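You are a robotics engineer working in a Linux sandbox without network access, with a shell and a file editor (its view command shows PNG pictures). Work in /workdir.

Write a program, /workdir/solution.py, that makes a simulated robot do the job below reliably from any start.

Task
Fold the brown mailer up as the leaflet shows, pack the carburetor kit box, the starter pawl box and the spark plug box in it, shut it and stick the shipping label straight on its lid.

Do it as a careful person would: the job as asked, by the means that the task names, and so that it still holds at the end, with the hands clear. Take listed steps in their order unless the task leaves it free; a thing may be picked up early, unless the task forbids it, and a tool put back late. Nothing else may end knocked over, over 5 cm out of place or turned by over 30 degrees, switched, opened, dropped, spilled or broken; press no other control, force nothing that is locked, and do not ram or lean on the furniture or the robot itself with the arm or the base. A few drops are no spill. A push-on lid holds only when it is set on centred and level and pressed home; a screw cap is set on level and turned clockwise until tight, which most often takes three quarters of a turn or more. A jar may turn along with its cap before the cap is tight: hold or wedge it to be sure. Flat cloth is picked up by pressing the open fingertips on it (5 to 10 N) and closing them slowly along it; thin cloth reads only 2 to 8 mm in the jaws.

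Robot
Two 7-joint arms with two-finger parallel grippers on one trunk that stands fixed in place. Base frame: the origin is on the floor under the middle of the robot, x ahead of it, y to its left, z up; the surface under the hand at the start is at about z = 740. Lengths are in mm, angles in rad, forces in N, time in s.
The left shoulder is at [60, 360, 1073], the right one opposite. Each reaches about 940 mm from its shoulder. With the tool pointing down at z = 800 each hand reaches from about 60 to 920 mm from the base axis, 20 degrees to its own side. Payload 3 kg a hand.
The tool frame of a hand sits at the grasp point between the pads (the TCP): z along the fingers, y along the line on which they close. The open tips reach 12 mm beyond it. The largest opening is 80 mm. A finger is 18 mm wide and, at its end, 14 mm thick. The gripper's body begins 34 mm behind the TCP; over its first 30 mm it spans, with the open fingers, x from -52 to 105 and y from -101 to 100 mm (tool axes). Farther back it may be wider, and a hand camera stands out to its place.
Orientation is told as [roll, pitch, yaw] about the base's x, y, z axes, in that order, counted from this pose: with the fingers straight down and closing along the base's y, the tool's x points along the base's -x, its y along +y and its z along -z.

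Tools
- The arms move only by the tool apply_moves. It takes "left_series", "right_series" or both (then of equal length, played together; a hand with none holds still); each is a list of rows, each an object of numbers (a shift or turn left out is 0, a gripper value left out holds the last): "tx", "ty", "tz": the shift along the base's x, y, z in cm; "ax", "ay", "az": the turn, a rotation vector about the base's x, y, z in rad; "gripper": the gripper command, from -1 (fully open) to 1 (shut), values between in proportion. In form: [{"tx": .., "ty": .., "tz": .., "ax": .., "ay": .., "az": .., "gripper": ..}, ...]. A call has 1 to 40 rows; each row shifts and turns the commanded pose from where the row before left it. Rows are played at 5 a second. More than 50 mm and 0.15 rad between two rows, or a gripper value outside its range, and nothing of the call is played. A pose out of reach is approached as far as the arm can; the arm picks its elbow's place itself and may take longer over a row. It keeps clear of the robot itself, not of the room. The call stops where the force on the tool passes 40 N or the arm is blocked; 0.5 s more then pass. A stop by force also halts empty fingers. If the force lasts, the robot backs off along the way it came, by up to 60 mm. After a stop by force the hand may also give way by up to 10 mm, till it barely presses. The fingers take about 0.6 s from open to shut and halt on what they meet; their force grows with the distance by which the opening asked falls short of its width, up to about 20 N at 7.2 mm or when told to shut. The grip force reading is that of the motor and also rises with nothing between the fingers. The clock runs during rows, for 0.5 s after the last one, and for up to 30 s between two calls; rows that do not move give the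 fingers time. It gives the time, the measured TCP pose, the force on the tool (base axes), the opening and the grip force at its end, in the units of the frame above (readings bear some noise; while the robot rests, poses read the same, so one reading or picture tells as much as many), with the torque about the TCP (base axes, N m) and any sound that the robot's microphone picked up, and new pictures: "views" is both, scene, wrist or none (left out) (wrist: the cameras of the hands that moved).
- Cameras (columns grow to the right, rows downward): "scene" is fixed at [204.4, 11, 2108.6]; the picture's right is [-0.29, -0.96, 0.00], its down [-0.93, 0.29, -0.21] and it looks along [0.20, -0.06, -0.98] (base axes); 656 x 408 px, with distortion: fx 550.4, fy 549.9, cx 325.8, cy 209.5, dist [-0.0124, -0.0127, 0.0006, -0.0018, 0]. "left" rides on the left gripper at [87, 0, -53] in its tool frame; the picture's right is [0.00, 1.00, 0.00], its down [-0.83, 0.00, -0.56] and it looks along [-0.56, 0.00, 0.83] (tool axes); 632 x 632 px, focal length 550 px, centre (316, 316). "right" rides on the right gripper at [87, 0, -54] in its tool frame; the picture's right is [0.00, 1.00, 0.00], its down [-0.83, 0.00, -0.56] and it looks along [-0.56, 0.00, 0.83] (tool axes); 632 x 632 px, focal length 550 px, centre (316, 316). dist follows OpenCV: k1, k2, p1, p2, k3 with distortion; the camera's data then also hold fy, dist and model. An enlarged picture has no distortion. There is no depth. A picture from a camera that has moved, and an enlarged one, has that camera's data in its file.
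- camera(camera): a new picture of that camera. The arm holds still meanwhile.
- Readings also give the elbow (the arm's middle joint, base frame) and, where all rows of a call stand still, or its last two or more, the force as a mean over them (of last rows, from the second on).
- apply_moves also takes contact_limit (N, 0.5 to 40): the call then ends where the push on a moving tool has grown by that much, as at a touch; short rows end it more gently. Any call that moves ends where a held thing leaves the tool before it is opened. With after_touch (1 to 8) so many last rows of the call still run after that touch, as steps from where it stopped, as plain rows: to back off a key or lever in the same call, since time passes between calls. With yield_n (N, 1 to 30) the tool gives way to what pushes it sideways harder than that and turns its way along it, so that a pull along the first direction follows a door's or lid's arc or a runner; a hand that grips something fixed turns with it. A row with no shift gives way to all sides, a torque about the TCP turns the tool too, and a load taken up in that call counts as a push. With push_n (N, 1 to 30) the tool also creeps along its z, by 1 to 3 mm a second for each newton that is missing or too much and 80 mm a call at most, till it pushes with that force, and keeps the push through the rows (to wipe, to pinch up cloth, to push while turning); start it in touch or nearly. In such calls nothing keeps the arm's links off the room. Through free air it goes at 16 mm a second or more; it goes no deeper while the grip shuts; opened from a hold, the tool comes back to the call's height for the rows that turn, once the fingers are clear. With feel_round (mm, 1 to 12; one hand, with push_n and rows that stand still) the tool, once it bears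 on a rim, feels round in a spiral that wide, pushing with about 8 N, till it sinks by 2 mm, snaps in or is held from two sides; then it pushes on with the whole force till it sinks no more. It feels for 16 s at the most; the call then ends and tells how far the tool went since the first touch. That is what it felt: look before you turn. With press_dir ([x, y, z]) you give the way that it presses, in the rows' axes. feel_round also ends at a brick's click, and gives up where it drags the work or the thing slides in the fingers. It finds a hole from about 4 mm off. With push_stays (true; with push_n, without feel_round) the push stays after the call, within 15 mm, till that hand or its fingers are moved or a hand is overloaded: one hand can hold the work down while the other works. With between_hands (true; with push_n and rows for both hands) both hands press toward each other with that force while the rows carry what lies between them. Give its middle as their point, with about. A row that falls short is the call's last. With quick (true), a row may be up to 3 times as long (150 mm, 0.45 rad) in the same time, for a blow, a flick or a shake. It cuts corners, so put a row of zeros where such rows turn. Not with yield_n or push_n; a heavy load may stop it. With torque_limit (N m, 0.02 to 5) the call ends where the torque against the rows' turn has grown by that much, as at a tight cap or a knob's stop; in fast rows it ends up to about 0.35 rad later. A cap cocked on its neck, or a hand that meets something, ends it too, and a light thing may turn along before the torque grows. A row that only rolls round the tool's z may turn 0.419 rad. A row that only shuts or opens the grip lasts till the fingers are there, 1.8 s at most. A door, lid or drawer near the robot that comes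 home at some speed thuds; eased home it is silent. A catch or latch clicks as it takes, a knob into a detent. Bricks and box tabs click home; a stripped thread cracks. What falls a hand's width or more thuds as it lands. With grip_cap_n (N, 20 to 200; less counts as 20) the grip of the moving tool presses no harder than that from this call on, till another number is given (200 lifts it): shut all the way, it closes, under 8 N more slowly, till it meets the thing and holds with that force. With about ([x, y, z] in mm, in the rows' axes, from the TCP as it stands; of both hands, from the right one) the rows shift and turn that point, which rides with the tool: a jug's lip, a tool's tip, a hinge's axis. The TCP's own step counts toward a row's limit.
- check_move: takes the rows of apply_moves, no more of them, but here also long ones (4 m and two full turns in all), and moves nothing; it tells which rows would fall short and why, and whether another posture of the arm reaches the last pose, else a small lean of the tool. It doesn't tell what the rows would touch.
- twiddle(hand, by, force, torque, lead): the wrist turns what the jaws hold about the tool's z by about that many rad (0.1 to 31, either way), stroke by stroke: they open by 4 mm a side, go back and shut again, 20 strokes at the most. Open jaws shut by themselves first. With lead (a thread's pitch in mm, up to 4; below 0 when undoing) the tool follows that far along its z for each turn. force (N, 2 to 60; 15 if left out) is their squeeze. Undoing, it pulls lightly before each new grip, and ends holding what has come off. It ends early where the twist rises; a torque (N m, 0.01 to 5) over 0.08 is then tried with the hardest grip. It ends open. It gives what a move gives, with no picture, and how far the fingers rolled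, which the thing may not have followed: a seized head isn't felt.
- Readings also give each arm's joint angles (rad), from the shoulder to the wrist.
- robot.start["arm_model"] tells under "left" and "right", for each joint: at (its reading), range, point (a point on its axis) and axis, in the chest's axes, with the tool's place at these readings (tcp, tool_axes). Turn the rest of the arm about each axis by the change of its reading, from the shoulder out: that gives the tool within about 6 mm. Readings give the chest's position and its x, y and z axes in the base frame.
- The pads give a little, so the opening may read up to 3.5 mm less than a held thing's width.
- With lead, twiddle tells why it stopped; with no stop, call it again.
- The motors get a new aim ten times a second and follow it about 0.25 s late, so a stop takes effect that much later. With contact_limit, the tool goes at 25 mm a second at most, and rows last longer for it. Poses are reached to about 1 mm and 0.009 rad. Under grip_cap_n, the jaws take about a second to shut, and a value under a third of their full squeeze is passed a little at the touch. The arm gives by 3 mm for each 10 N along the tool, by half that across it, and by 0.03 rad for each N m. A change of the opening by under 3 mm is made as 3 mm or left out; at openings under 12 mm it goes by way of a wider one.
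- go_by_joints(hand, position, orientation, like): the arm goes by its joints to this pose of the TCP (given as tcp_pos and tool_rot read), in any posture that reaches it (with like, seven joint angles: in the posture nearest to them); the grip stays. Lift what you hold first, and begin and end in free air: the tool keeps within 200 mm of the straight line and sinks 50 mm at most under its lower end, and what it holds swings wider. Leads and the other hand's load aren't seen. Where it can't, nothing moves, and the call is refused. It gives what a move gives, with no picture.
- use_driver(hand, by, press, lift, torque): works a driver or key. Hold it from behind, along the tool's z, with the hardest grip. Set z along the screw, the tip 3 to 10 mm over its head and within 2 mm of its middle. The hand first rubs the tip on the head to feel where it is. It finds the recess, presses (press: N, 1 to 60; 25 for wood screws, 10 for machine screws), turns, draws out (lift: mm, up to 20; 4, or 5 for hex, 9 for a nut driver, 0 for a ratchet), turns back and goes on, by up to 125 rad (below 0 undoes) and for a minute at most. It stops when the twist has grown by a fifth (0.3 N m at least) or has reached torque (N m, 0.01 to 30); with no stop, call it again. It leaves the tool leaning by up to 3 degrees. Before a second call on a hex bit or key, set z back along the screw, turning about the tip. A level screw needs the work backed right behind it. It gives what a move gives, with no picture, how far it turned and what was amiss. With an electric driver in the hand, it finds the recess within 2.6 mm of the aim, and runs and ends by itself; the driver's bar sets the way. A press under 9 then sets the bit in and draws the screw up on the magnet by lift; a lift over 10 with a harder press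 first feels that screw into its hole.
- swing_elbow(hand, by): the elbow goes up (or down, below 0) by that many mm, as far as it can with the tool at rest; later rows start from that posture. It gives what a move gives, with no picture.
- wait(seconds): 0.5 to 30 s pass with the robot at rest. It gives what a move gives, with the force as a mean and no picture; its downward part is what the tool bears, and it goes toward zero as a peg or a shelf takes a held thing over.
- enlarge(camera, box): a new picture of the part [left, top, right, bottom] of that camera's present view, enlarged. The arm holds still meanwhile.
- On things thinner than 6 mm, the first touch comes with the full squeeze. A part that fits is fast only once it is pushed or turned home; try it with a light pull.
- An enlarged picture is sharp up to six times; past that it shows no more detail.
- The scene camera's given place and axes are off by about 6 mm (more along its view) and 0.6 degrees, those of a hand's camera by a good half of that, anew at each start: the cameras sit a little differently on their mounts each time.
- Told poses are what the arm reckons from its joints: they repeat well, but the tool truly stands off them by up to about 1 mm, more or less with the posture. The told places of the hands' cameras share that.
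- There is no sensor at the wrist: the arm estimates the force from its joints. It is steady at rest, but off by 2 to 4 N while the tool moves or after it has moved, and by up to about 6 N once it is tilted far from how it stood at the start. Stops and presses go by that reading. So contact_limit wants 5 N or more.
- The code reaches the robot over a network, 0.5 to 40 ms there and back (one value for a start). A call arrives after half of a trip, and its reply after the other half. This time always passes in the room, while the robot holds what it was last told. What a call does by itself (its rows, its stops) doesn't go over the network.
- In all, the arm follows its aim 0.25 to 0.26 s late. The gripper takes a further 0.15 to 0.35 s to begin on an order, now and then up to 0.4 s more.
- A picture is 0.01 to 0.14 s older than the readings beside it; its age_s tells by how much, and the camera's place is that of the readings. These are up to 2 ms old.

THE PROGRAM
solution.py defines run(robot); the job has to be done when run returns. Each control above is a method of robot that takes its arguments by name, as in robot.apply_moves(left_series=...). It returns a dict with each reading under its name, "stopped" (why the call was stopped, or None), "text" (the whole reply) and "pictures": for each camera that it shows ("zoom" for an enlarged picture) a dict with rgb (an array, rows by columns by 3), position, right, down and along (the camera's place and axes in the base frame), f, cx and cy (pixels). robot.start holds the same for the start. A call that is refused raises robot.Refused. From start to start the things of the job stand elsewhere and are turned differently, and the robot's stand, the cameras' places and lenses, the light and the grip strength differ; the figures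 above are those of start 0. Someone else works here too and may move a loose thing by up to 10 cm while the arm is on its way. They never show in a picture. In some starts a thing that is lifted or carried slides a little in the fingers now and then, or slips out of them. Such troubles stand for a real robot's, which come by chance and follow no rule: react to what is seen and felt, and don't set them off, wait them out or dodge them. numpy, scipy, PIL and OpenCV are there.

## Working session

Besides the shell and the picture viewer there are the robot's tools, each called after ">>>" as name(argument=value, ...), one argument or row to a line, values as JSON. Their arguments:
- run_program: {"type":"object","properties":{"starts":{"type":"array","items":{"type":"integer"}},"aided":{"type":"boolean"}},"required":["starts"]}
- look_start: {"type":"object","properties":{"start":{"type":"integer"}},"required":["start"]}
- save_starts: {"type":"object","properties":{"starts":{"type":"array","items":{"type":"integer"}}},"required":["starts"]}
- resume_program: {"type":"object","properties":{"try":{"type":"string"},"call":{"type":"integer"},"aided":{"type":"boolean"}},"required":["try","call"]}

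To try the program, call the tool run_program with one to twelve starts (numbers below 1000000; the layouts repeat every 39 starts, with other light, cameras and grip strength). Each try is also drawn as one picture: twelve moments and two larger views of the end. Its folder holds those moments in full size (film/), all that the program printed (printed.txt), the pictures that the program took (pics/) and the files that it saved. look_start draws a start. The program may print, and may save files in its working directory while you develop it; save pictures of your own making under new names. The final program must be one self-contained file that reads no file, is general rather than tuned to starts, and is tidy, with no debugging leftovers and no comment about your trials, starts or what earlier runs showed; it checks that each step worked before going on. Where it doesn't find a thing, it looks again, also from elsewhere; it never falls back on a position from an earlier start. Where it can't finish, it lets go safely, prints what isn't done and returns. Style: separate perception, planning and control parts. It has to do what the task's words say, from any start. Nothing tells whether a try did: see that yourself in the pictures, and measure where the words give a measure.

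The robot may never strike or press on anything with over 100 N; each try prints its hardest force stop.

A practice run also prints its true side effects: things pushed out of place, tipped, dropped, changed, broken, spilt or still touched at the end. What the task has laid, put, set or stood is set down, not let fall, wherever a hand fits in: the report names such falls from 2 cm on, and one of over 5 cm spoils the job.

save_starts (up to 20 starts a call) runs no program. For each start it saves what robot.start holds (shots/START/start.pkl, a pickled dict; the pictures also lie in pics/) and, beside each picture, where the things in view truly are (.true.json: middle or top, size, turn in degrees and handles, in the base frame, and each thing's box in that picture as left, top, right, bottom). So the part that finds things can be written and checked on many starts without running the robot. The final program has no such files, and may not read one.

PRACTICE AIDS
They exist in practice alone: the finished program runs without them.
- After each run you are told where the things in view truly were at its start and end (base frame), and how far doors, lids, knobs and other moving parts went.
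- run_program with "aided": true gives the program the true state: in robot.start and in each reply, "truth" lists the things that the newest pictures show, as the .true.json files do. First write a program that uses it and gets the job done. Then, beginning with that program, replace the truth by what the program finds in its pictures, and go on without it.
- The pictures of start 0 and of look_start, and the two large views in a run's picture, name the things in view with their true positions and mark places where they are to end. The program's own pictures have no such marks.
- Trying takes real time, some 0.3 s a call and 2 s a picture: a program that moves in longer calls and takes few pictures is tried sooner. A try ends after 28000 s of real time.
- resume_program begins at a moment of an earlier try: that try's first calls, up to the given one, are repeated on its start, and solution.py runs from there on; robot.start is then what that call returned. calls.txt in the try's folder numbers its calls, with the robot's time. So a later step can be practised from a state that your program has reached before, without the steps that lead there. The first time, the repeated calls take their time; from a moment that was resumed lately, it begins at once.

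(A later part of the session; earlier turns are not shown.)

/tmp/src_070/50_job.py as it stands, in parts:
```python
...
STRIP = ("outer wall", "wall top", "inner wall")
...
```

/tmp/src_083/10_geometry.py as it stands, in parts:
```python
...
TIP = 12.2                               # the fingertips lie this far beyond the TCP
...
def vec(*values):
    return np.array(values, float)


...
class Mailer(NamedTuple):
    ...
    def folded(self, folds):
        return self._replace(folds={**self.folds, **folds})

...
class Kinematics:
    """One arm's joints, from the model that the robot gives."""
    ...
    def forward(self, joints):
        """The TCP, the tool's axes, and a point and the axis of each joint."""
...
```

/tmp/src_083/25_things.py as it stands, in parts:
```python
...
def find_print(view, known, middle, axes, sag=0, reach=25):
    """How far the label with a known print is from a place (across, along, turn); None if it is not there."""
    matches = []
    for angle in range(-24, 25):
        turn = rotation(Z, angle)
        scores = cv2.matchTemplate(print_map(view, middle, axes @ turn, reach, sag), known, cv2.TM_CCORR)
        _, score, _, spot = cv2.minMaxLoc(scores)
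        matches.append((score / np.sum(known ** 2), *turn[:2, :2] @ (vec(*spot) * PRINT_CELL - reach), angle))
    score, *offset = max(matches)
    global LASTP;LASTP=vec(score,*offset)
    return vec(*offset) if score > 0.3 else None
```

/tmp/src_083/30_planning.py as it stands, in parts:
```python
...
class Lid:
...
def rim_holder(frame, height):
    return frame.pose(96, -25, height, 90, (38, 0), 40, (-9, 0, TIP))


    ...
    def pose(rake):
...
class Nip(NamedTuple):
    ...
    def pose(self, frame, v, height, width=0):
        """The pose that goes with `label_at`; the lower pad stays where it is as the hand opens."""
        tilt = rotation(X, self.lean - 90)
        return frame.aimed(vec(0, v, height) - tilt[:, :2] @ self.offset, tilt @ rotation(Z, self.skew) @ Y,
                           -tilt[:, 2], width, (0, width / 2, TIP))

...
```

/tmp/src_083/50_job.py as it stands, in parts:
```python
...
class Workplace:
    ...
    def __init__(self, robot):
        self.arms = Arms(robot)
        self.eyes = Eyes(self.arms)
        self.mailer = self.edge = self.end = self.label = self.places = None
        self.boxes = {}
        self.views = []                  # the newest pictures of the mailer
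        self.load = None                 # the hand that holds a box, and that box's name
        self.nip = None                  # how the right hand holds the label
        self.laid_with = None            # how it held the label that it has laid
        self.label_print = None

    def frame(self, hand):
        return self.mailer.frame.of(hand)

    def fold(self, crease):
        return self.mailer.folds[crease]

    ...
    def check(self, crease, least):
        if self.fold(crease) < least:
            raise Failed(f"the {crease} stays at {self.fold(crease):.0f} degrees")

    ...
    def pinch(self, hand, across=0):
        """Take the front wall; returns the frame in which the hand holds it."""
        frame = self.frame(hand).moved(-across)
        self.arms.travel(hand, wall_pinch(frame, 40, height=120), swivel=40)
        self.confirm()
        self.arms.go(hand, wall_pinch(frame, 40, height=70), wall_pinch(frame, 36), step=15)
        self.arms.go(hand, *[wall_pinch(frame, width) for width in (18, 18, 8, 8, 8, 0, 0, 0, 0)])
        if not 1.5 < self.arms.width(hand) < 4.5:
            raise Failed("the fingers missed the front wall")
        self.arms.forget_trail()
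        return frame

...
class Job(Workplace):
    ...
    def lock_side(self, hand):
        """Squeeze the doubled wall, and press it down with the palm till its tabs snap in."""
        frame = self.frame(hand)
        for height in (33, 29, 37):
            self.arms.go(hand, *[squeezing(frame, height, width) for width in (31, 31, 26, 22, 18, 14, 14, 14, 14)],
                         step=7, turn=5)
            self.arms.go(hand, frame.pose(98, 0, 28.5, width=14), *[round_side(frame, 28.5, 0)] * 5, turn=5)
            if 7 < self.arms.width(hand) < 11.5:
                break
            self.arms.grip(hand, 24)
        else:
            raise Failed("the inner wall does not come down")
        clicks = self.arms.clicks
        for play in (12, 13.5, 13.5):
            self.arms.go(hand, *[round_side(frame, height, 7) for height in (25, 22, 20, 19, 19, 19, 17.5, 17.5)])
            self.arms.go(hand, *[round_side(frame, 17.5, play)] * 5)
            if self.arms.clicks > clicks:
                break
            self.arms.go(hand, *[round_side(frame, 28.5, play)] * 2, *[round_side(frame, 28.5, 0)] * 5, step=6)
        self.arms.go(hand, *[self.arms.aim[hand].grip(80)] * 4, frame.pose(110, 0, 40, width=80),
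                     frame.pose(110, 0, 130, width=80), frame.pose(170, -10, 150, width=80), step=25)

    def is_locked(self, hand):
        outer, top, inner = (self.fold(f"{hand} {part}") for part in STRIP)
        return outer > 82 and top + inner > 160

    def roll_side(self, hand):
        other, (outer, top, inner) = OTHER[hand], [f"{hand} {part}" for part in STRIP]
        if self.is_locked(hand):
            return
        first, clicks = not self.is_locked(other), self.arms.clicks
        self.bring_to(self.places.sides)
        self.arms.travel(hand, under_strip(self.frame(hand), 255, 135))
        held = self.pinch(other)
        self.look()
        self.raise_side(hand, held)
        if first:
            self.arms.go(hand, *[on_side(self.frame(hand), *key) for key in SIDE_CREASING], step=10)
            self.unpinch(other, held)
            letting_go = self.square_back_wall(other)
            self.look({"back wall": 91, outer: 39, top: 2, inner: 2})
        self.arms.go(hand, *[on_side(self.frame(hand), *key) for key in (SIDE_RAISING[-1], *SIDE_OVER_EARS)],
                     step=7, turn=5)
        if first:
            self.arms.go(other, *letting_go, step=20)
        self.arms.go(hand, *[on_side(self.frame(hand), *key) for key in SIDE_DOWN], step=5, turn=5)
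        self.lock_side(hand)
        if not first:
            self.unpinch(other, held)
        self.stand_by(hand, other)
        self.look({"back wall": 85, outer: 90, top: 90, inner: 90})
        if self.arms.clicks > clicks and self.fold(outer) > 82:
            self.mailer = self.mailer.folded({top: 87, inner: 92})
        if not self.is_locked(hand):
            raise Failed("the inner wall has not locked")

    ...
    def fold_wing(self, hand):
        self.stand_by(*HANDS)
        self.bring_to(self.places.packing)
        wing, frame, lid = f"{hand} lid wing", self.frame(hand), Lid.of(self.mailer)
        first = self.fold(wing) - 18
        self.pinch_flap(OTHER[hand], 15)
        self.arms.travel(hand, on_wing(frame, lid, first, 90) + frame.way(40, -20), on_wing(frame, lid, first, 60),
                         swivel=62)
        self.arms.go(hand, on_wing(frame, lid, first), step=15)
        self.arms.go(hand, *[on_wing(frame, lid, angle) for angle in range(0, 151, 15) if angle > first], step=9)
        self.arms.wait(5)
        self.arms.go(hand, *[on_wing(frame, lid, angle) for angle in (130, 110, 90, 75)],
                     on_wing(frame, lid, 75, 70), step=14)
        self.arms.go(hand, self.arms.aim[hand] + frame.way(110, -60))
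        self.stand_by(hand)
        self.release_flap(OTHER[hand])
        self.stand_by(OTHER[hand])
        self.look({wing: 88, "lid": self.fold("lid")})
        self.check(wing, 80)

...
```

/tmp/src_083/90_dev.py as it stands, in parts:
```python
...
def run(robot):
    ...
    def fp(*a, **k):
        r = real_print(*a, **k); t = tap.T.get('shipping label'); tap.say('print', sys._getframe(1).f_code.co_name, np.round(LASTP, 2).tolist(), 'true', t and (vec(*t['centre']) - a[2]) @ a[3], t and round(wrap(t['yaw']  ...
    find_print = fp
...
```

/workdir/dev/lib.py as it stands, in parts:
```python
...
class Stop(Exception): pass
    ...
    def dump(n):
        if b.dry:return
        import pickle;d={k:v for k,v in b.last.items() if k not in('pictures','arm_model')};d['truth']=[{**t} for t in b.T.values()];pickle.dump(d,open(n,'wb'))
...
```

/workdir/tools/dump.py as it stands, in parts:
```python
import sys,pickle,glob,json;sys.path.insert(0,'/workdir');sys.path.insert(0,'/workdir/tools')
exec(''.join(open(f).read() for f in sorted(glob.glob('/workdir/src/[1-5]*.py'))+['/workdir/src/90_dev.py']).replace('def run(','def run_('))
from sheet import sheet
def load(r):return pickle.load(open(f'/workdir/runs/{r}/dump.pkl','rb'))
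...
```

```bash
cd /workdir; cat > /tmp/k.py <<'E'
import sys,pickle,types,glob,numpy as np
src=''.join(open(f).read() for f in sorted(glob.glob('/workdir/src/[1-5]*.py')))
S=types.ModuleType('sol');exec(compile(src,'sol','exec'),S.__dict__)
np.set_printoptions(precision=0,suppress=True,linewidth=220)
for r in sorted(glob.glob('runs/08[0-3]_*')):
    try: D=pickle.load(open(r+'/dump.pkl','rb'));st=pickle.load(open(r+'/states.pkl','rb'))[0]['start']
    except Exception as e: continue
    K={h:S.Kinematics(st['arm_model'][h],h,np.array(st['chest position'])) for h in S.HANDS}
    T=[t for t in D['trace'] if t['at'] and t['at'][0].startswith('fold_back_wall') and 'left_tcp_pos' in t]
    if len(T)<3: continue
    m=T[0]['truth'].get('brown mailer');
    if not m: continue
    t=T[1];c=np.array([*m['centre'][:2],740]);P=K['right'].forward(np.array(t['right_joint angles']))[2]
    P2=K['left'].forward(np.array(t['left_joint angles']))[2]
    print(r[5:],c[:2],'Rel',P[3]-c,'Rwr',P[4]-c,'Lwr',P2[4]-c,'L',np.array(t['left_tcp_pos'])-c,np.array(t['right_joint angles'])[4:]*57.3,T[2]['truth'].get('lid',{}).get('now'),[x[:24] for u in T[:4] for x in u['notes']])
E
python3 /tmp/k.py; grep -i "hardest" runs/083_start125/printed.txt runs/083_start131/printed.txt; ls runs/083_start125 runs/083_start125/film; sed -n 133,139p runs/083_start125/calls.txt | cut -c1-200
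```

```text
083_start120 [459. -10.] Rel [-109. -353.  484.] Rwr [-52. -64. 224.] Lwr [120.  93. 248.] L [39. 32. 47.] [-93.  47. 109.] -45.8 []
083_start121 [459.  49.] Rel [-106. -363.  471.] Rwr [-52. -63. 223.] Lwr [118.  90. 247.] L [38. 29. 45.] [-88.  48. 108.] -45.2 []
083_start125 [461.  13.] Rel [-109. -358.  479.] Rwr [-53. -63. 226.] Lwr [139.  91. 258.] L [53. 31. 58.] [-90.  48. 108.] -0.0 ['STOP stopped in row 37 (']
083_start130 [463.  13.] Rel [-111. -359.  479.] Rwr [-53. -66. 224.] Lwr [117.  91. 249.] L [38. 31. 47.] [-91.  47. 108.] -45.1 []
083_start131 [355.  -9.] Rel [-151. -192.  580.] Rwr [-41. -61. 226.] Lwr [134. 102. 243.] L [42. 32. 50.] [-69.  12. 117.] -49.8 []
083_start132 [463.  -7.] Rel [-113. -354.  484.] Rwr [-55. -64. 224.] Lwr [119.  91. 248.] L [37. 32. 47.] [-92.  47. 109.] -45.5 []
083_start134 [406.   1.] Rel [ -67. -340.  502.] Rwr [-43. -62. 226.] Lwr [125.  98. 243.] L [38. 30. 47.] [-93.  45. 116.] -48.6 []
083_start139 [429. -50.] Rel [ -87. -348.  493.] Rwr [-49. -63. 225.] Lwr [125.  95. 243.] L [38. 30. 46.] [-98.  47. 113.] -47.1 []
083_start146 [428.  -2.] Rel [ -80. -354.  486.] Rwr [-47. -62. 225.] Lwr [123.  92. 246.] L [38. 29. 48.] [-94.  48. 113.] -46.9 []
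083_start147 [402.   8.] Rel [-101. -289.  539.] Rwr [-42. -58. 227.] Lwr [128.  89. 248.] L [41. 30. 50.] [-83.  33. 118.] -51.8 []
083_start148 [351.  39.] Rel [-130. -236.  566.] Rwr [-45. -57. 226.] Lwr [127.  95. 242.] L [39. 31. 46.] [-65.  20. 118.] -50.2 []
083_start150 [404.   2.] Rel [ -70. -332.  508.] Rwr [-43. -59. 226.] Lwr [129.  97. 246.] L [42. 30. 50.] [-92.  43. 116.] -48.5 []
runs/083_start125:
calls.txt
dump.pkl
film
film.png
log.txt
pics
printed.txt
solution.py
states.pkl

runs/083_start125/film:
00_0s.png
01_33s.png
02_56s.png
03_101s.png
04_163s.png
05_262s.png
06_372s.png
07_517s.png
08_628s.png
09_707s.png
10_827s.png
11_954s.png
133 212.8 s enlarge
134 212.9 s camera
135 213.0 s camera
136 218.8 s apply_moves
137 226.7 s apply_moves
138 234.7 s apply_moves
139 239.8 s apply_moves
```

```bash
cd /workdir; cat tools/ed.py; python3 - <<'E'
import re
def sub(f,a,b):
    s=open(f).read();assert s.count(a)==1,(f,a,s.count(a));open(f,'w').write(s.replace(a,b))
J='src/50_job.py'
sub(J,'''        frame = self.frame(hand)
        for height in (33, 29, 37):''','''        frame, clicks = self.frame(hand), self.arms.clicks
        for height in (33, 29, 37):''')
sub(J,'''        clicks = self.arms.clicks
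        for play in (12, 13.5, 13.5):''','''        for play in (12, 13.5, 13.5):''')
sub(J,'''    def is_locked(self, hand):
        outer, top, inner = (self.fold(f"{hand} {part}") for part in STRIP)
        return outer > 82 and top + inner > 160
''','''    def heed_click(self, hand):
        """The click of its tabs tells more surely than the pictures that a side's inner wall is home."""
        outer, top, inner = (f"{hand} {part}" for part in STRIP)
        if self.arms.clicks > self.clicks_before.setdefault(hand, self.arms.clicks) and self.fold(outer) > 82:
            self.mailer = self.mailer.folded({top: 87, inner: 92})

    def is_locked(self, hand):
        outer, top, inner = (self.fold(f"{hand} {part}") for part in STRIP)
        return outer > 82 and top + inner > 160
''')
sub(J,'''        if self.is_locked(hand):
            return
        first, clicks = not self.is_locked(other), self.arms.clicks
''','''        self.heed_click(hand)
        if self.is_locked(hand):
            return
        first = not self.is_locked(other)
''')
sub(J,'''        if self.arms.clicks > clicks and self.fold(outer) > 82:
            self.mailer = self.mailer.folded({top: 87, inner: 92})
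        if not self.is_locked(hand):''','''        self.heed_click(hand)
        if not self.is_locked(hand):''')
sub(J,'''        self.load = None                 # the hand that holds a box, and that box's name
''','''        self.clicks_before = {}          # how many clicks had been heard when each side was begun
        self.load = None                 # the hand that holds a box, and that box's name
''')
sub(J,'self.check(wing, 80)','self.check(wing, 73)')
sub('src/30_planning.py','frame.pose(96, -25, height, 90, (38, 0), 40, (-9, 0, TIP))','frame.pose(96, -25, height, 90, (43, 0), 40, (-9, 0, TIP))')
sub('src/25_things.py','    global LASTP;LASTP=vec(score,*offset)\n','')
sub('src/90_dev.py',"np.round(LASTP, 2).tolist()","r")
E
time OMP_NUM_THREADS=1 python3 dev/dry2.py all 16 18 2>&1 | grep -v "^draw" | cut -c1-260
```

```text
import glob
def sub(a,b,f=None):
    fs=[g for g in ([f] if f else sorted(glob.glob('/workdir/src/*.py'))) if a in open(g).read()]
    assert len(fs)==1 and open(fs[0]).read().count(a)==1,(a[:70],fs)
    s=open(fs[0]).read();open(fs[0],'w').write(s.replace(a,b))
def between(a,z,b):
    """replace from a up to (not including) z"""
    fs=[g for g in sorted(glob.glob('/workdir/src/*.py')) if a in open(g).read()];assert len(fs)==1,(a,fs)
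    s=open(fs[0]).read();assert s.count(a)==1,a;i=s.index(a);j=s.index(z,i+1) if z else len(s);open(fs[0],'w').write(s[:i]+b+s[j:])
16.pinch_flap:557<fold_flap:598 | r reach -3@20
16.hold_rim:589<fold_flap:597T | r j4 10@27,10@33
17.stand_by:102<shut_lid:638T | l body/left lid wing 8@0
real	3m46.932s
user	7m19.738s
sys	0m3.545s
```

```bash
cd /workdir; cat src/10_geometry.py
```

```text
"""Fold a roll-end mailer, pack three boxes in it, shut it and stick a label on its lid.

The file has five parts: geometry, perception, planning, control and the job itself.
Lengths are in mm, forces in N and angles in degrees (joint angles in rad).
"""
import contextlib
import functools
import itertools
import re
from typing import NamedTuple

import cv2
import numpy as np
from scipy.optimize import least_squares
from scipy.spatial.transform import Rotation


class Failed(Exception):
    """A step did not come out as it should."""


# ======================================================================================
# Geometry
# ======================================================================================

X, Y, Z = np.eye(3)
TABLE = 740.0                            # height of the table top
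HANDS = ("left", "right")
SIDE = {"right": 1, "left": -1}
OTHER = {"left": "right", "right": "left"}
TIP = 12.2                               # the fingertips lie this far beyond the TCP
FINGER = 13.3                            # thickness of a fingertip along the closing line
FINGERS_DOWN = np.diag([-1.0, 1.0, -1.0])


def vec(*values):
    return np.array(values, float)


def sin(angle):
    return np.sin(np.radians(angle))


def cos(angle):
    return np.cos(np.radians(angle))


def bearing(x, y):
    return np.degrees(np.arctan2(y, x))


def wrap(angle, middle=0.0, period=360.0):
    """The equivalent of an angle that lies nearest to `middle`."""
    return (angle - middle + period / 2) % period - period / 2 + middle


def unit(vector):
    return np.asarray(vector, float) / np.linalg.norm(vector)


def rotation(axis, angle):
    x, y, z = unit(axis)
    cross = np.array([[0, -z, y], [z, 0, -x], [-y, x, 0]])
    return np.eye(3) + sin(angle) * cross + (1 - cos(angle)) * cross @ cross


def tilt_matrix(lean):
    """The turn that tips an upright thing by |lean| degrees toward the direction of `lean`."""
    return Rotation.from_rotvec(np.radians(vec(-lean[1], lean[0], 0))).as_matrix()


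def rectangle(left, right, near, far):
    return np.array([(left, near), (right, near), (right, far), (left, far)], float)


class Pose(NamedTuple):
    """A hand: its TCP, its turn about the vertical, its lean and its opening."""

    p: np.ndarray
    yaw: float
    lean: np.ndarray
    width: float

    @classmethod
    def from_axes(cls, hand, p, axes, width):
        up = -axes[:, 2]
        level = np.hypot(*up[:2])
        lean = up[:2] / max(level, 1e-9) * bearing(up[2], level)
        upright = tilt_matrix(lean).T @ axes @ FINGERS_DOWN
        return cls(np.array(p, float), wrap(bearing(*upright[:2, 0]), 90 * SIDE[hand]), lean, width)

    @property
    def axes(self):
        return tilt_matrix(self.lean) @ rotation(Z, self.yaw) @ FINGERS_DOWN

    def __add__(self, shift):
        return self._replace(p=self.p + shift)

    def grip(self, width):
        return self._replace(width=width)

    def drawn_back(self, distance):
        return self + -distance * self.axes[:, 2]

    def toward(self, goal, share):
        return Pose(self.p + (goal.p - self.p) * share, self.yaw + (goal.yaw - self.yaw) * share,
                    self.lean + (goal.lean - self.lean) * share, goal.width)


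class Frame:
    """Level axes of a thing: u to its right, v to its back, z up.

    The frame `of` the left hand mirrors u, so that one plan serves both hands.
    """

    def __init__(self, origin, yaw, side=1, height=TABLE):
        self.origin = vec(origin[0], origin[1], height)
        self.yaw, self.side = yaw, side
        self.axes = rotation(Z, yaw) * vec(side, 1, 1)

    def of(self, hand):
        return Frame(self.origin, self.yaw, SIDE[hand], self.origin[2])

    @property
    def hand(self):
        return "right" if self.side > 0 else "left"

    def moved(self, u, v=0.0):
        return Frame(self.point(u, v), self.yaw, self.side, self.origin[2])

    def point(self, u, v, z=0.0):
        return self.origin + self.way(u, v, z)

    def way(self, u, v, z=0.0):
        return self.axes @ vec(u, v, z)

    def local(self, points):
        return (points - self.origin) @ self.axes

    def outline(self, corners):
        return np.asarray(corners, float) @ self.axes[:2, :2].T + self.origin[:2]

    def pose(self, u, v, z, turn=0, lean=(0, 0), width=0, at=(0, 0, TIP)):
        """The pose that has the tool's point `at` at (u, v, z).

        The camera is before the fingers (-v) at turn 0, outside them at 90 and behind them at 180.
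        """
        pose = Pose(self.point(u, v, z), self.yaw + 90 + self.side * turn, self.way(*lean)[:2], width)
        return pose + -pose.axes @ (vec(*at) * vec(1, self.side, 1))

    def aimed(self, place, along, closing, width, at=(0, 0, TIP)):
        """The pose that has `at` at `place`, with given ways of the fingers and the closing line."""
        z = unit(self.way(*along))
        y = self.way(*closing) * self.side
        y = unit(y - z * (y @ z))
        axes = np.c_[np.cross(y, z), y, z]
        p = self.point(*place) - axes @ (vec(*at) * vec(1, self.side, 1))
        return Pose.from_axes(self.hand, p, axes, width)


class Panel(NamedTuple):
    """A stiff part of the flat blank, hinged to its parent."""

    parent: str
    pivot: tuple
    axis: tuple
    outline: np.ndarray


CARD = 2.8                               # thickness of the board
WALL_CREASE = 61.7                       # the front and back creases, from the middle
SIDE_CREASE = 99.0
EAR_CREASE = 95.3
WING_CREASE = 87.5
WALL = 64.8                              # height of the walls, crease to crease
LID = 119.0
FLAP = 58.5
RIM = 67.0                               # height of the folded box


def blank_panels():
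    flap = [(82.3, 245.5), (82.3, 284), (76.4, 298), (62.3, 304)]
    panels = {
        "base": Panel("", (0, 0), (1, 0), rectangle(-99, 99, -61.7, 61.7)),
        "front wall": Panel("base", (0, -61.7), (-1, 0), rectangle(-95.3, 95.3, -126.3, -61.7)),
        "back wall": Panel("base", (0, 61.7), (1, 0), rectangle(-95.3, 95.3, 61.7, 126.5)),
        "lid": Panel("back wall", (0, 126.5), (1, 0), rectangle(-87.5, 87.5, 126.5, 245.5)),
        "tuck flap": Panel("lid", (0, 245.5), (1, 0), np.r_[flap, np.array(flap[::-1]) * (-1, 1)]),
    }
    ear = np.array([(95.3, 64.5), (152, 64.5), (152, 108), (128, 122), (95.3, 124)])
    wing = [(87.5, 129.5), (101, 133), (115, 142), (127, 155), (142.3, 180), (142.3, 219), (87.5, 239)]
    inner = [(170.5, -58.5), (232.3, -55.7), (235, -44), (235, 44), (232.3, 55.7), (170.5, 58.5)]
    for hand, side in SIDE.items():
        for name, parent, crease, outline in (
                ("front ear", "front wall", 95.3, ear * (1, -1)),
                ("back ear", "back wall", 95.3, ear),
                ("outer wall", "base", 99, rectangle(99, 164, -62.8, 62.8)),
                ("wall top", f"{hand} outer wall", 164, rectangle(164, 170.5, -60, 60)),
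                ("inner wall", f"{hand} wall top", 170.5, inner),
                ("lid wing", "lid", 87.5, wing)):
            panels[f"{hand} {name}"] = Panel(parent, (side * crease, 0), (0, -side),
                                             np.array(outline) * (side, 1))
    return panels


PANELS = blank_panels()
CREASES = tuple(PANELS)[1:]


class Mailer(NamedTuple):
    """Where the mailer is and how far each crease is folded."""

    x: float
    y: float
    yaw: float
    folds: dict

    @classmethod
    def flat(cls, x, y, yaw):
        return cls(x, y, yaw, dict.fromkeys(CREASES, 0.0))

    @property
    def frame(self):
        return Frame((self.x, self.y), self.yaw)

    def folded(self, folds):
        return self._replace(folds={**self.folds, **folds})

    def placements(self):
        """For each panel, the turn and shift that take it from the flat blank to the base frame."""
        placed = {"base": (rotation(Z, self.yaw), vec(self.x, self.y, TABLE + CARD / 2))}
        for name in CREASES:
            panel = PANELS[name]
            turn, shift = placed[panel.parent]
            folded = turn @ rotation((*panel.axis, 0), self.folds[name])
            placed[name] = (folded, shift + (turn - folded)[:, :2] @ panel.pivot)
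        return placed

    def polygons(self):
        return {name: PANELS[name].outline @ turn[:, :2].T + shift
                for name, (turn, shift) in self.placements().items()}

    @property
    def corners(self):
        return np.concatenate(list(self.polygons().values()))

    @property
    def outline(self):
        return cv2.convexHull(self.corners[:, :2].astype(np.float32))[:, 0]


BOX_SIZES = {"carburetor kit box": (75, 50, 17),
             "starter pawl box": (60, 42, 17),
             "spark plug box": (88, 24, 22)}


class Box(NamedTuple):
    """A small box: its middle, the way of its length, its size as it lies, and what it lies on."""

    x: float
    y: float
    yaw: float
    size: tuple
    floor: float = TABLE

    def shifted(self, shift):
        return self._replace(x=self.x + shift[0], y=self.y + shift[1])

    @property
    def outline(self):
        length, width = self.size[0] / 2, self.size[1] / 2
        return Frame((self.x, self.y), self.yaw).outline(rectangle(-length, length, -width, width))

    @property
    def corners(self):
        return np.array([(*corner, self.floor + z) for corner in self.outline for z in (0, self.size[2])])


LABEL = rectangle(-38, 38, -50, 50)      # in the label's own frame
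FEEDER = rectangle(-60, 60, -28, 92)
FEEDER_TOP = 815.0
LEAST_TABLE_END = 540.0                  # a wall stands at the table's left end, which lies at least this far out
ELBOW_MARGIN = 60                        # the middle of the elbow keeps this far from there
HAND_MARGIN = 125                        # and the fingers this far


class Kinematics:
    """One arm's joints, from the model that the robot gives."""

    def __init__(self, model, hand, chest):
        self.side = SIDE[hand]
        self.zero = np.array(model["at"])
        self.low, self.high = np.array(model["range"]).T
        self.low[1] = 0                  # the shoulder is kept on one side of its singular posture
        self.wall = LEAST_TABLE_END if hand == "left" else np.inf
        self.points = np.array(model["point"]) + chest
        self.joint_axes = [unit(axis) for axis in model["axis"]]
        self.tcp = np.array(model["tcp"]) + chest
        self.tool_axes = Rotation.from_matrix(np.array(model["tool_axes"]).T).as_matrix()

    def forward(self, joints):
        """The TCP, the tool's axes, and a point and the axis of each joint."""
        turn, shift, points, axes = np.eye(3), np.zeros(3), [], []
        for point, axis, angle in zip(self.points, self.joint_axes, np.degrees(joints - self.zero)):
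            points.append(turn @ point + shift)
            axes.append(turn @ axis)
            turn = turn @ rotation(axis, angle)
            shift = points[-1] - turn @ point
        return turn @ self.tcp + shift, turn @ self.tool_axes, np.array(points), np.array(axes)

    def swivel(self, joints):
        """How far the elbow is swung outward from straight up."""
        points = self.forward(joints)[2]
        line, elbow = unit(points[4] - points[0]), points[3] - points[0]
        up = unit(Z - line * line[2])
        return bearing(elbow @ up, elbow @ np.cross(line, up) * self.side)

    def overhang(self, joints):
        """How much nearer to the wall the elbow is than it should be."""
        return self.forward(joints)[2][3, 1] + ELBOW_MARGIN - self.wall

    def room(self, joints):
        """The least distance of a joint from its limits, the elbow's bend aside."""
        return np.delete(np.minimum(joints - self.low, self.high - joints), 3).min()

    def ease(self, joints, pose):
        """The room of these joint angles, less what they miss the pose by."""
        return (min(self.room(joints), 1.5 * (self.high[3] - joints[3]))
                - 20 * np.linalg.norm(self._linearised(joints, pose)[1]))

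    def _linearised(self, joints, pose):
        tcp, tool, points, axes = self.forward(joints)
        error = np.r_[(pose.p - tcp) / 300, Rotation.from_matrix(pose.axes @ tool.T).as_rotvec()]
        return np.r_[np.cross(axes, tcp - points).T / 300, axes.T], error

    def reach(self, joints, pose, rounds=4):
        """The joint angles near the given ones that put the tool at the pose."""
        for _ in range(rounds):
            jacobian, error = self._linearised(joints, pose)
            change = jacobian.T @ np.linalg.solve(jacobian @ jacobian.T + 1e-3 * np.eye(6), error)
            joints = joints + change / max(1, abs(change).max() / 0.4)
        return joints

    def _swing(self, joints, pose, measure, goal):
        """The joint motion that leaves the tool at rest, and a step along it that takes `measure` toward `goal`."""
        free, now = np.linalg.svd(self._linearised(joints, pose)[0])[2][-1], measure(joints)
        return free, np.clip((goal - now) / (measure(joints + free * 0.01) - now) * 0.01, -0.08, 0.08)

    def off_the_wall(self, joints, pose):
        """The nearest posture for a pose in which the elbow keeps its distance from the wall."""
        for _ in range(60):
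            if self.overhang(joints) < 1:
                break
            free, step = self._swing(joints, pose, self.overhang, 0)
            joints = self.reach(joints + step * free, pose, 1)
        return joints

    def posture(self, pose, swivel):
        """Joint angles for a pose, with the elbow as near to `swivel` as the joints and the wall allow."""
        azimuth = np.arctan2(360 + pose.p[1] * self.side, pose.p[0] - 60)
        guess = vec(azimuth - 1, 0.75, 0.9, 2.4, -1.2, 0.65, azimuth + 0.8 - np.radians(pose.yaw * self.side))
        joints = self.reach(guess, pose, 14)
        for _ in range(40):
            free, step = self._swing(joints, pose, self.swivel, swivel)
            if self.room(joints + step * free) < 0.25:
                if self.room(joints) >= 0.25:
                    break
                step = np.sign(self.room(joints + free * 0.01) - self.room(joints)) * (
                    0.08 if self.room(joints) < 0.15 else 0.03)
            joints = self.reach(joints + step * free, pose, 1)
            if abs(step) < 0.005:
                break
        return self.reach(self.off_the_wall(joints, pose), pose, 2)

    def route(self, start, goal, poses):
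        """Few (pose, joint angles) stops between which joint motion stays close to the poses.

        None if the arm would have to flip over on the way.
        """
        if len(poses) == 2:
            return [(poses[1], goal)] if abs(goal - start).max() < 0.85 else None
        postures = np.linspace(start, goal, len(poses))
        passed = np.array([self.forward(joints)[0] for joints in postures])
        gaps = np.linalg.norm(passed[:, None] - [pose.p for pose in poses], axis=2)
        strays = np.max([gaps.min(0), gaps.min(1), [self.overhang(joints) for joints in postures]], 0)[1:-1]
        if strays.max() < 14:
            return [(poses[-1], goal)]
        stop = 1 + np.argmax(strays)
        middle = self.off_the_wall(self.reach(postures[stop], poses[stop], 10), poses[stop])
        first, second = self.route(start, middle, poses[:stop + 1]), self.route(middle, goal, poses[stop:])
        return first and second and first + second


def arm_span(hand, pose):
    """The way from the shoulder to the top of the hand."""
    return pose.drawn_back(207).p - vec(60, -360 * SIDE[hand], 1073)


def slack(hand, pose):
    """How much farther the arm could stretch at this pose."""
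    span, along = arm_span(hand, pose), pose.axes[:, 2]
    return 719 - np.hypot(span @ along, np.linalg.norm(np.cross(span, along)) - 88)
```

```bash
cd /workdir; cat src/20_perception.py src/22_track.py; sed -n 285,318p src/50_job.py
```

```text
# ======================================================================================
# Perception
# ======================================================================================

CARD_WARMTH = 0.44                       # log(red / blue) of the card, over that of the grey table


def robot_spheres(arms):
    """Spheres (x, y, z, radius) that cover both arms."""
    spheres = []
    for hand in HANDS:
        pose = arms.pose(hand)
        tool = [(0, side * (pose.width / 2 + out), z, radius) for side in (-1, 1)
                for out, z, radius in ((7, 6, 14), (7, -8, 15), (12, -24, 19))]
        tool += [(0, y, z, 29) for y in range(-88, 89, 22) for z in (-52, -85)]
        tool += [(x, 0, -70, 28) for x in (-36, 45, 90)] + [(0, 0, z, 54) for z in range(-135, -270, -40)]
        spheres += [(*pose.p + pose.axes @ sphere[:3], sphere[3]) for sphere in tool]
        joints = arms.kinematics[hand].forward(arms.joints(hand))[2]
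        links = [joints[0] - 330 * Z, joints[0], joints[3], joints[4], pose.drawn_back(215).p]
        for start, end in zip(links, links[1:]):
            spheres += [(*point, 95) for point in np.linspace(start, end, 7)]
    return np.array(spheres)


class View:
    """A picture with its camera. `mount` holds the axes in which the camera's error is constant."""

    def __init__(self, camera, picture, mount, spheres):
        self.camera, self.mount = camera, mount
        self.told = (np.array(picture["position"]),
                     np.array([picture["right"], picture["down"], picture["along"]]))
        self.position, self.axes = self.told
        self.focal = vec(picture["f"], picture.get("fy", picture["f"]))
        self.centre = vec(picture["cx"], picture["cy"]) - 0.5
        self.distortion = picture.get("dist")
        self.tone = np.log(cv2.GaussianBlur(picture["rgb"].astype(np.float32), (0, 0), 0.7) + 4)
        self.clear = np.ones(self.tone.shape[:2], np.float32)
        depths = self.depth(spheres[:, :3])
        for pixel, depth, radius in zip(self.project(spheres[:, :3]), depths, spheres[:, 3]):
            if depth > 1.2 * radius and abs(pixel).max() < 4000:
                size = radius * self.focal[0] / np.sqrt(depth ** 2 - radius ** 2)
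                cv2.circle(self.clear, tuple(map(int, pixel)), int(size), 0, -1)

    def correct(self, error):
        """Shift the camera by error[:3] and turn it by error[3:]."""
        turn = Rotation.from_rotvec(self.mount @ np.radians(error[3:])).as_matrix()
        self.position, self.axes = self.told[0] + self.mount @ error[:3], self.told[1] @ turn.T

    def depth(self, points):
        return (points - self.position) @ self.axes[2]

    def project(self, points):
        local = (points - self.position) @ self.axes.T
        plane = local[..., :2] / np.maximum(local[..., 2:], 1)
        if self.distortion is not None:
            k1, k2, p1, p2, k3 = self.distortion
            square = np.minimum((plane ** 2).sum(-1, keepdims=True), 2)
            plane = (plane * (1 + square * (k1 + square * (k2 + square * k3)))
                     + 2 * plane * (plane @ (p2, p1))[..., None] + square * (p2, p1))
        return self.centre + self.focal * plane

    def ground(self, pixels, height):
        """Where the rays through the pixels meet a level plane."""
        rays = np.insert((pixels - self.centre) / self.focal, 2, 1, -1) @ self.axes
        return self.position + rays * (height - self.position[2]) / np.minimum(rays[..., 2:], -1e-3)

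    @staticmethod
    def sample(image, pixels):
        return cv2.remap(image, pixels.astype(np.float32), None, cv2.INTER_LINEAR)

    def from_above(self, image, xs, ys, height=TABLE):
        """The image as a map of a level plane; rows go along x and columns along y."""
        return self.sample(image, self.project(np.stack(np.broadcast_arrays(xs[:, None], ys, height), -1)))

    def card(self):
        """1 where the picture has the card's colour; 0 for grey things and for stronger colours."""
        warmth = (self.tone[..., 0] - self.tone[..., 2]) / CARD_WARMTH
        return np.clip(np.minimum(warmth, 2 * (2.4 - warmth)), 0, 1)


def table_tone(view):
    """The log colour of the table in this view: the least warm of the large bright areas."""
    xs, ys = np.arange(330, 800, 5.0), np.arange(-540, 540, 5.0)
    tones = view.from_above(view.tone, xs, ys)[view.from_above(view.clear, xs, ys) > 0.9]
    tones = tones[tones[:, 1] > 4.4]
    if len(tones) < 100:
        return vec(5.15, 5.1, 5.03)
    warmth = tones[:, 0] - tones[:, 2]
    return np.median(tones[abs(warmth - np.percentile(warmth, 10)) < 0.15], 0)


def best_match(evidence, template, xs, ys, yaws):
    """The (x, y, yaw, score) at which weighted polygons lie best on a map of evidence."""
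    cell = xs[1] - xs[0]
    half = int(max(np.linalg.norm(outline, axis=1).max() for outline, _ in template) / cell) + 1
    padded = cv2.copyMakeBorder(evidence, half, half, half, half, cv2.BORDER_CONSTANT, value=0)
    matches = []
    for yaw in yaws:
        kernel = np.zeros((2 * half + 1, 2 * half + 1), np.float32)
        for outline, weight in template:
            corners = Frame((0, 0), yaw).outline(outline)[:, ::-1] / cell + half
            cv2.fillConvexPoly(kernel, np.round(corners * 16).astype(np.int32), weight, shift=4)
        _, score, _, (column, row) = cv2.minMaxLoc(cv2.matchTemplate(padded, kernel, cv2.TM_CCORR))
        matches.append((xs[row], ys[column], yaw, score / abs(kernel).sum()))
    return max(matches, key=lambda match: match[3])


def merged_map(views, images, xs, ys, height=TABLE):
    """The mean from above of one image per view, over the views in which each spot is in sight."""
    total = sum(view.from_above(image * view.clear, xs, ys, height) for view, image in zip(views, images))
    return total / np.maximum(sum(view.from_above(view.clear, xs, ys, height) for view in views), 1)


def find_blank(views):
    """The flat blank, wherever it lies, to within a few mm; None if it is not in sight."""
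    xs, ys = np.arange(100, 1000, 5.0), np.arange(-560, 560, 5.0)
    evidence = merged_map(views, [2 * view.card - 1 for view in views], xs, ys)
    centre = vec(0, 60)
    template = [((panel.outline - centre) * 1.1, -0.5) for panel in PANELS.values()]
    template += [(panel.outline - centre, 1) for panel in PANELS.values()]
    yaw = best_match(evidence, template, xs, ys, range(-180, 180, 8))[2]
    x, y, yaw, score = best_match(evidence, template, xs, ys, range(yaw - 6, yaw + 7, 2))
    return Mailer.flat(*Frame((x, y), yaw).point(*-centre)[:2], yaw) if score > 0.35 else None


def find_table_edge(views):
    """The x of the table's front edge: the farthest straight step that the cameras agree on."""
    xs, ys = np.arange(205, 520, 2.0), np.arange(-560, 560, 4.0)
    lengths = {}
    for view in views:
        usable = view.from_above(view.clear * (view.card < 0.5), xs, ys) > 0.9
        tone = view.from_above(view.tone, xs, ys)
        steps = np.clip(tone[3:] - tone[:-3], -0.08, 0.08) * (usable[3:] & usable[:-3])[..., None]
        strength = np.maximum(np.linalg.norm(cv2.blur(steps, (15, 1)), axis=2) - 0.03, 0).sum(1)
        lengths.setdefault(view.camera, []).append(cv2.dilate(strength[:, None], np.ones((3, 1)))[:, 0])
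    support = np.sum([np.sqrt(np.max(found, 0)) for found in lengths.values()], 0)
    last = np.flatnonzero(support > 0.7 * support.max())[-1]
    first = max(last - 6, 0)
    return float(xs[first + np.argmax(support[first:last + 1])] + 4)


def find_table_end(views):
    """The y up to which the grey table is seen to reach on the left, where a wooden wall stands."""
    xs, ys = np.arange(480, 960, 8.0), np.arange(400, 900, 4.0)
    grey = merged_map(views, [np.sign(0.35 - view.tone[..., 0] + view.tone[..., 2]) for view in views], xs, ys)
    return max(float(ys[np.argmax(np.cumsum(grey.mean(0) - 0.02))]), LEAST_TABLE_END)
def panel_sides():
    """Every panel as eight half planes: their outward normals and their offsets."""
    corners = np.array([np.resize(panel.outline, (9, 2)) for panel in PANELS.values()])
    normals = np.diff(corners, axis=1)[..., ::-1] * (1, -1)
    normals *= np.sign((normals * (corners[:, :8] - corners.mean(1, keepdims=True))).sum(2, keepdims=True))
    normals /= np.linalg.norm(normals, axis=2, keepdims=True)
    return normals, (normals * corners[:, :8]).sum(2)


SIDE_NORMALS, SIDE_OFFSETS = panel_sides()


def panel_gaps(points):
    """For each panel, how far points in its plane lie outside it; negative inside."""
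    return (points[..., :2] @ SIDE_NORMALS.transpose(0, 2, 1) - SIDE_OFFSETS[:, None]).max(2)


def outline_samples():
    """Points along the outline of every panel: the panel's index, the point, and the outward normal."""
    samples = []
    for index, panel in enumerate(PANELS.values()):
        for start, end, normal in zip(panel.outline, np.roll(panel.outline, -1, 0), SIDE_NORMALS[index]):
            count = int(np.linalg.norm(end - start) / 8)
            samples += [(index, (*start + (end - start) * (k + 0.5) / count, 0), (*normal, 0)) for k in range(count)]
    return [np.array(column) for column in zip(*samples)]


EDGE_PANEL, EDGE_POINT, EDGE_OUTWARD = outline_samples()


class Edges:
    """The outline samples of a mailer in the base frame."""

    def __init__(self, mailer):
        self.turns, self.shifts = map(np.array, zip(*mailer.placements().values()))
        turns = self.turns[EDGE_PANEL]
        self.points = (turns @ EDGE_POINT[..., None])[..., 0] + self.shifts[EDGE_PANEL]
        self.outward, self.normals = (turns @ EDGE_OUTWARD[..., None])[..., 0], turns[..., 2]

    def _in_panels(self, points):
        return (points - self.shifts[:, None]) @ self.turns

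    def seen_from(self, eye):
        """Which samples are neither hidden by a panel nor on a crease that is still flat."""
        eye, points, beyond = map(self._in_panels, (eye[None], self.points, self.points + 2.5 * self.outward))
        behind = points[..., 2] * np.sign(eye[..., 2]) < -2
        crossing = eye + (points - eye) * eye[..., 2:] / (eye[..., 2:] - points[..., 2:] + 1e-9)
        flat = (abs(beyond[..., 2]) < 1.1) & (panel_gaps(beyond) < 0)
        return ~np.any(behind & (panel_gaps(crossing) < 2) | flat, 0)


def draw_mailer(view, polygons, shrink):
    mask = np.zeros(view.clear[::shrink, ::shrink].shape, np.float32)
    for polygon in polygons:
        if view.depth(polygon).min() > 10:
            cv2.fillConvexPoly(mask, np.round(view.project(polygon) * 16 / shrink).astype(np.int32), 1, shift=4)
    return mask


class Matches(NamedTuple):
    """Outline samples, where a view shows their edges, and how clearly."""

    index: np.ndarray
    face: np.ndarray
    pixel: np.ndarray
    across: np.ndarray
    strength: np.ndarray

    def misses(self, view, edges):
        points = edges.points[self.index] + edges.normals[self.index] * self.face[:, None]
        return ((view.project(points) - self.pixel) * self.across).sum(1)


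def match_edges(view, mailer, reach):
    """Look for the mailer's edges within `reach` mm of where they are expected."""
    edges = Edges(mailer)
    pixels = view.project(edges.points)
    scale = view.focal[0] / np.maximum(view.depth(edges.points), 1)[:, None]
    along = view.project(edges.points + np.cross(edges.outward, edges.normals)) - pixels
    across = along[:, ::-1] * (1, -1) / (np.linalg.norm(along, axis=1, keepdims=True) + 1e-9) * scale
    sides = view.sample(draw_mailer(view, mailer.polygons().values(), 2),
                        (pixels[:, None] + across[:, None] * [[-4], [4]]) / 2)
    outward = sides[:, 0] - sides[:, 1]
    outer = abs(outward) > 0.9
    across *= np.where(outward < 0, -1, 1)[:, None]
    face = CARD / 2 * np.sign(np.where(outer, ((view.project(edges.points + edges.normals) - pixels) * across).sum(1),
                                       ((view.position - edges.points) * edges.normals).sum(1)))
    pixels = view.project(edges.points + edges.normals * face[:, None])

    offsets = np.arange(-reach - 2, reach + 2.1, 0.5)
    lines = pixels[:, None] + across[:, None] * offsets[:, None]
    in_sight = (edges.seen_from(view.position) & (view.sample(view.clear, lines).min(1) > 0.9)
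                & (scale[:, 0] > 0.6) & (scale[:, 0] < 12) & (np.linalg.norm(along, axis=1) > 0.3 * scale[:, 0]))
    tone, card = (np.mean([view.sample(image, lines + along[:, None] * shift) for shift in (-3, -1, 1, 3)], 0)
                  for image in (view.tone, view.card))
    step = np.linalg.norm(cv2.filter2D(tone, -1, vec(1, 1, 1, 0, -1, -1, -1)[None] / 3), axis=2)
    drop = cv2.filter2D(card, -1, vec(1, 1, 1, 1, 0, -1, -1, -1, -1)[None] / 4)
    strength = np.sqrt(step / 0.22) + 3 * outer[:, None] * drop
    best = 4 + np.argmax((strength * (1 - 0.4 * (offsets / reach) ** 2))[:, 4:-4], 1)
    before, peak, after = (strength[np.arange(len(best)), best + shift] for shift in (-1, 0, 1))
    offset = offsets[best] + np.clip(0.25 * (after - before) / np.maximum(2 * peak - before - after, 1e-3), -0.5, 0.5)
    index = np.flatnonzero(in_sight)
    return Matches(index, face[index], (pixels + across * offset[:, None])[index], (across / scale ** 2)[index],
                   (np.clip(2 * peak - 1, 0, 1) * np.where(outer, 1, 0.8))[index])


CAMERA_SPREAD = {"scene": vec(6, 6, 9, 0.6, 0.6, 0.6),
                 "left": vec(3.5, 3.5, 3.5, 0.4, 0.4, 0.4),
                 "right": vec(3.5, 3.5, 3.5, 0.4, 0.4, 0.4)}


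class Fit(NamedTuple):
    """A fitted mailer, and for each edge point that should be in sight, its panel and whether it was found."""

    mailer: Mailer
    panels: np.ndarray
    found: np.ndarray

    @property
    def share(self):
        return self.found.sum() / max(len(self.found), 30)

    @property
    def support(self):
        return np.sum(self.found - 0.45)

    def explains(self, creases):
        return np.sum(self.found[np.isin(self.panels, [1 + CREASES.index(name) for name in creases])] - 0.85) > -2


def fit_outline(views, mailer, spread, camera_errors=None, reaches=(9, 5, 3)):
    """Move the mailer, and the creases named in `spread`, till its edges lie on the pictures.

    With `camera_errors` given, the errors of those cameras are fitted too, in place.
    """
    creases, cameras = list(spread), list(camera_errors or ())
    sigma = np.concatenate([(8, 8, 4), list(spread.values()), *(CAMERA_SPREAD[name] for name in cameras)])
    prior = np.concatenate([mailer[:3], [mailer.folds[name] for name in creases], np.zeros(6 * len(cameras))])

    def unpack(values):
        for name, error in zip(cameras, values[3 + len(creases):].reshape(-1, 6)):
            camera_errors[name] = error
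        for view in views:
            if view.camera in cameras:
                view.correct(camera_errors[view.camera])
        return Mailer(*values[:3], mailer.folds).folded(dict(zip(creases, values[3:])))

    def misses(values):
        edges = Edges(unpack(values))
        return np.concatenate([found.misses(view, edges) for view, found in zip(views, matches)])

    values = prior.copy()
    for reach in reaches:
        matches = [match_edges(view, unpack(values), reach) for view in views]
        strength, miss = np.concatenate([found.strength for found in matches]), misses(values)
        jacobian = np.array([(misses(values + step) - miss) / 0.01 for step in np.diag(sigma * 0.01)]).T
        change = np.zeros(len(values))
        for tolerance in reach * vec(1, 0.5, 0.4, 0.4):
            weight = 0.05 * strength / (1 + ((miss + jacobian @ change) / tolerance) ** 2) ** 2
            change = np.linalg.solve((jacobian.T * weight) @ jacobian + np.eye(len(values)),
                                     (prior - values) / sigma - (jacobian.T * weight) @ miss)
        values = values + change * sigma
    return Fit(unpack(values), EDGE_PANEL[np.concatenate([found.index for found in matches])],
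               (abs(misses(values)) < 2) & (strength > 0.25))


class Silhouettes:
    """Rates a mailer by the lit card that it covers in some views, less the grey that it covers, in square cm."""

    SHRINK = 4

    def __init__(self, views, middle):
        self.views, self.maps = views, []
        for view in views:
            warmth, brightness = (view.tone[..., 0] - view.tone[..., 2]) / CARD_WARMTH, view.tone[..., 1]
            evidence = ((abs(warmth - 1.03) < 0.3) & (brightness > -0.75)).astype(np.float32) - (abs(warmth) < 0.5)
            cell = self.SHRINK * max(view.depth(middle), 200) / view.focal[0] / 10
            self.maps.append(cv2.blur(evidence * view.clear, (self.SHRINK,) * 2)[::self.SHRINK, ::self.SHRINK] * cell ** 2)

    def score(self, mailer):
        polygons = mailer.polygons().values()
        return sum(np.vdot(draw_mailer(view, polygons, self.SHRINK), evidence)
                   for view, evidence in zip(self.views, self.maps))

    def best_place(self, mailer):
        """The mailer, moved step by step to where it fits best."""
        best = self.score(mailer)
        for step in (40, 20, 10, 5, 2.5):
            for _ in range(8):
                middle = mailer.corners.mean(0)
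                moves = [Mailer(*(middle + shift + rotation(Z, turn) @ (mailer.frame.origin - middle))[:2],
                                mailer.yaw + turn, mailer.folds)
                         for way in (step, -step) for shift, turn in ((way * X, 0), (way * Y, 0), (0, way / 2.5))]
                scores = [self.score(move) for move in moves]
                if max(scores) <= best:
                    break
                best, mailer = max(scores), moves[np.argmax(scores)]
        return mailer

    def other_folds(self, fit, options):
        """The options that fit best, where the edges or the silhouette speak against the present folds."""
        gains = vec(*(self.score(fit.mailer.folded(folds)) for folds in options)) - self.score(fit.mailer)
        least = 4 if fit.explains(options[0]) else -6
        return [options[index] for index in np.argsort(-gains)[:9] if gains[index] > least]


STRIP = ("outer wall", "wall top", "inner wall")
FOLD_OPTIONS = [[{"back wall": wall, "lid": lid} for wall in range(0, 91, 10) for lid in range(-40, 91, 10)],
                *[[{f"{hand} {part}": angle for part, angle in zip(STRIP, (outer, curl, curl))}
                   for outer in range(0, 91, 10) for curl in range(0, 91, 15)] for hand in HANDS],
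                *[[{crease: angle} for angle in range(-30 * crease.endswith("wing"), 106, 15)] for crease in CREASES
                  if crease.endswith(("front wall", "ear", "wing", "flap"))]]


def track_mailer(views, expected, doubtful):
    """The mailer as the views show it, or None; the `doubtful` creases may be far from their expected angles."""
    def fitted(guess, *reaches):
        spread = {crease: 12 if crease in doubtful else 3 for crease, angle in guess.folds.items() if abs(angle) > 5}
        return fit_outline(views, guess, spread, reaches=(*reaches, 9, 5, 3))

    silhouettes = Silhouettes(views, expected.frame.origin)
    fit = fitted(expected)
    for _ in range(2):
        if fit.share < 0.6:
            guesses = (fit.mailer, silhouettes.best_place(expected._replace(folds=fit.mailer.folds)))
            fit = max(fit, *(fitted(guess, 18) for guess in guesses), key=lambda other: other.support)
        placed = fit.share >= 0.6
        for options in FOLD_OPTIONS:
            if not options[0].keys().isdisjoint(doubtful):
                others = [fitted(fit.mailer.folded(folds)) for folds in silhouettes.other_folds(fit, options)]
                fit = max([fit, *others], key=lambda other: other.support + silhouettes.score(other.mailer) / 4
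                          + 6 * (other is fit))
        if placed:
            break
    return fit.mailer if fit.share > 0.45 else None
        if np.linalg.norm(wrap(place_of(self.mailer) - path[0])) > 8:
            return
        self.arms.move({hand: [pressing[0][hand] + height * Z for height in (110, 70, 40, 22, 12, 6, 3, 0, 0)]
                        for hand in HANDS})
        with contextlib.suppress(Blocked):                # where the card catches, the stroke ends early
            self.arms.move({hand: [poses[hand] for poses in (*pressing[1:], pressing[-1])] for hand in HANDS}, step=7)
        gaps = [sum(np.linalg.norm(poses[hand].p - self.arms.aim[hand].p) for hand in HANDS) for poses in pressing]
        self.arms.move({hand: [self.arms.aim[hand] + height * Z for height in (12, 160)] for hand in HANDS})
        self.arms.forget_trail()
        self.mailer = blank_at(path[np.argmin(gaps)])
        self.look()

    # ---- the small boxes

    def other_boxes(self, name):
        return [box for other, box in self.boxes.items() if other != name]

    def find_box_again(self, name):
        """The box as seen from close above it, and the hand that stands there."""
        for _ in range(4):
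            hand = "left" if self.boxes[name].y > self.mailer.y - 100 else "right"
            lookout = box_lookout(hand, self.boxes[name], self.edge)
            far = np.linalg.norm(self.arms.aim[hand].p[:2] - lookout.p[:2]) > 110
            (self.go_round if far else self.arms.travel)(hand, lookout, ready_for=lookout + -110 * Z)
            views = [self.eyes.take(hand), self.eyes.take("scene")]
            self.boxes = {other: find_box(views, other, self.edge) or box for other, box in self.boxes.items()}
            box = self.boxes[name] = self.search(lambda views: find_box(views, name, self.edge), views, hand)
            if np.linalg.norm(box_lookout(hand, box, self.edge).p - self.arms.aim[hand].p) < 25:
                return box, hand
        raise Failed(f"the {name} does not keep still")

    def draw_box(self, hand, name):
        """Draw a box, under the fingertips, to where the hand gets round it."""
        shift = plan_drawing(hand, self.boxes[name], self.other_boxes(name), self.mailer, self.edge, self.end)
```

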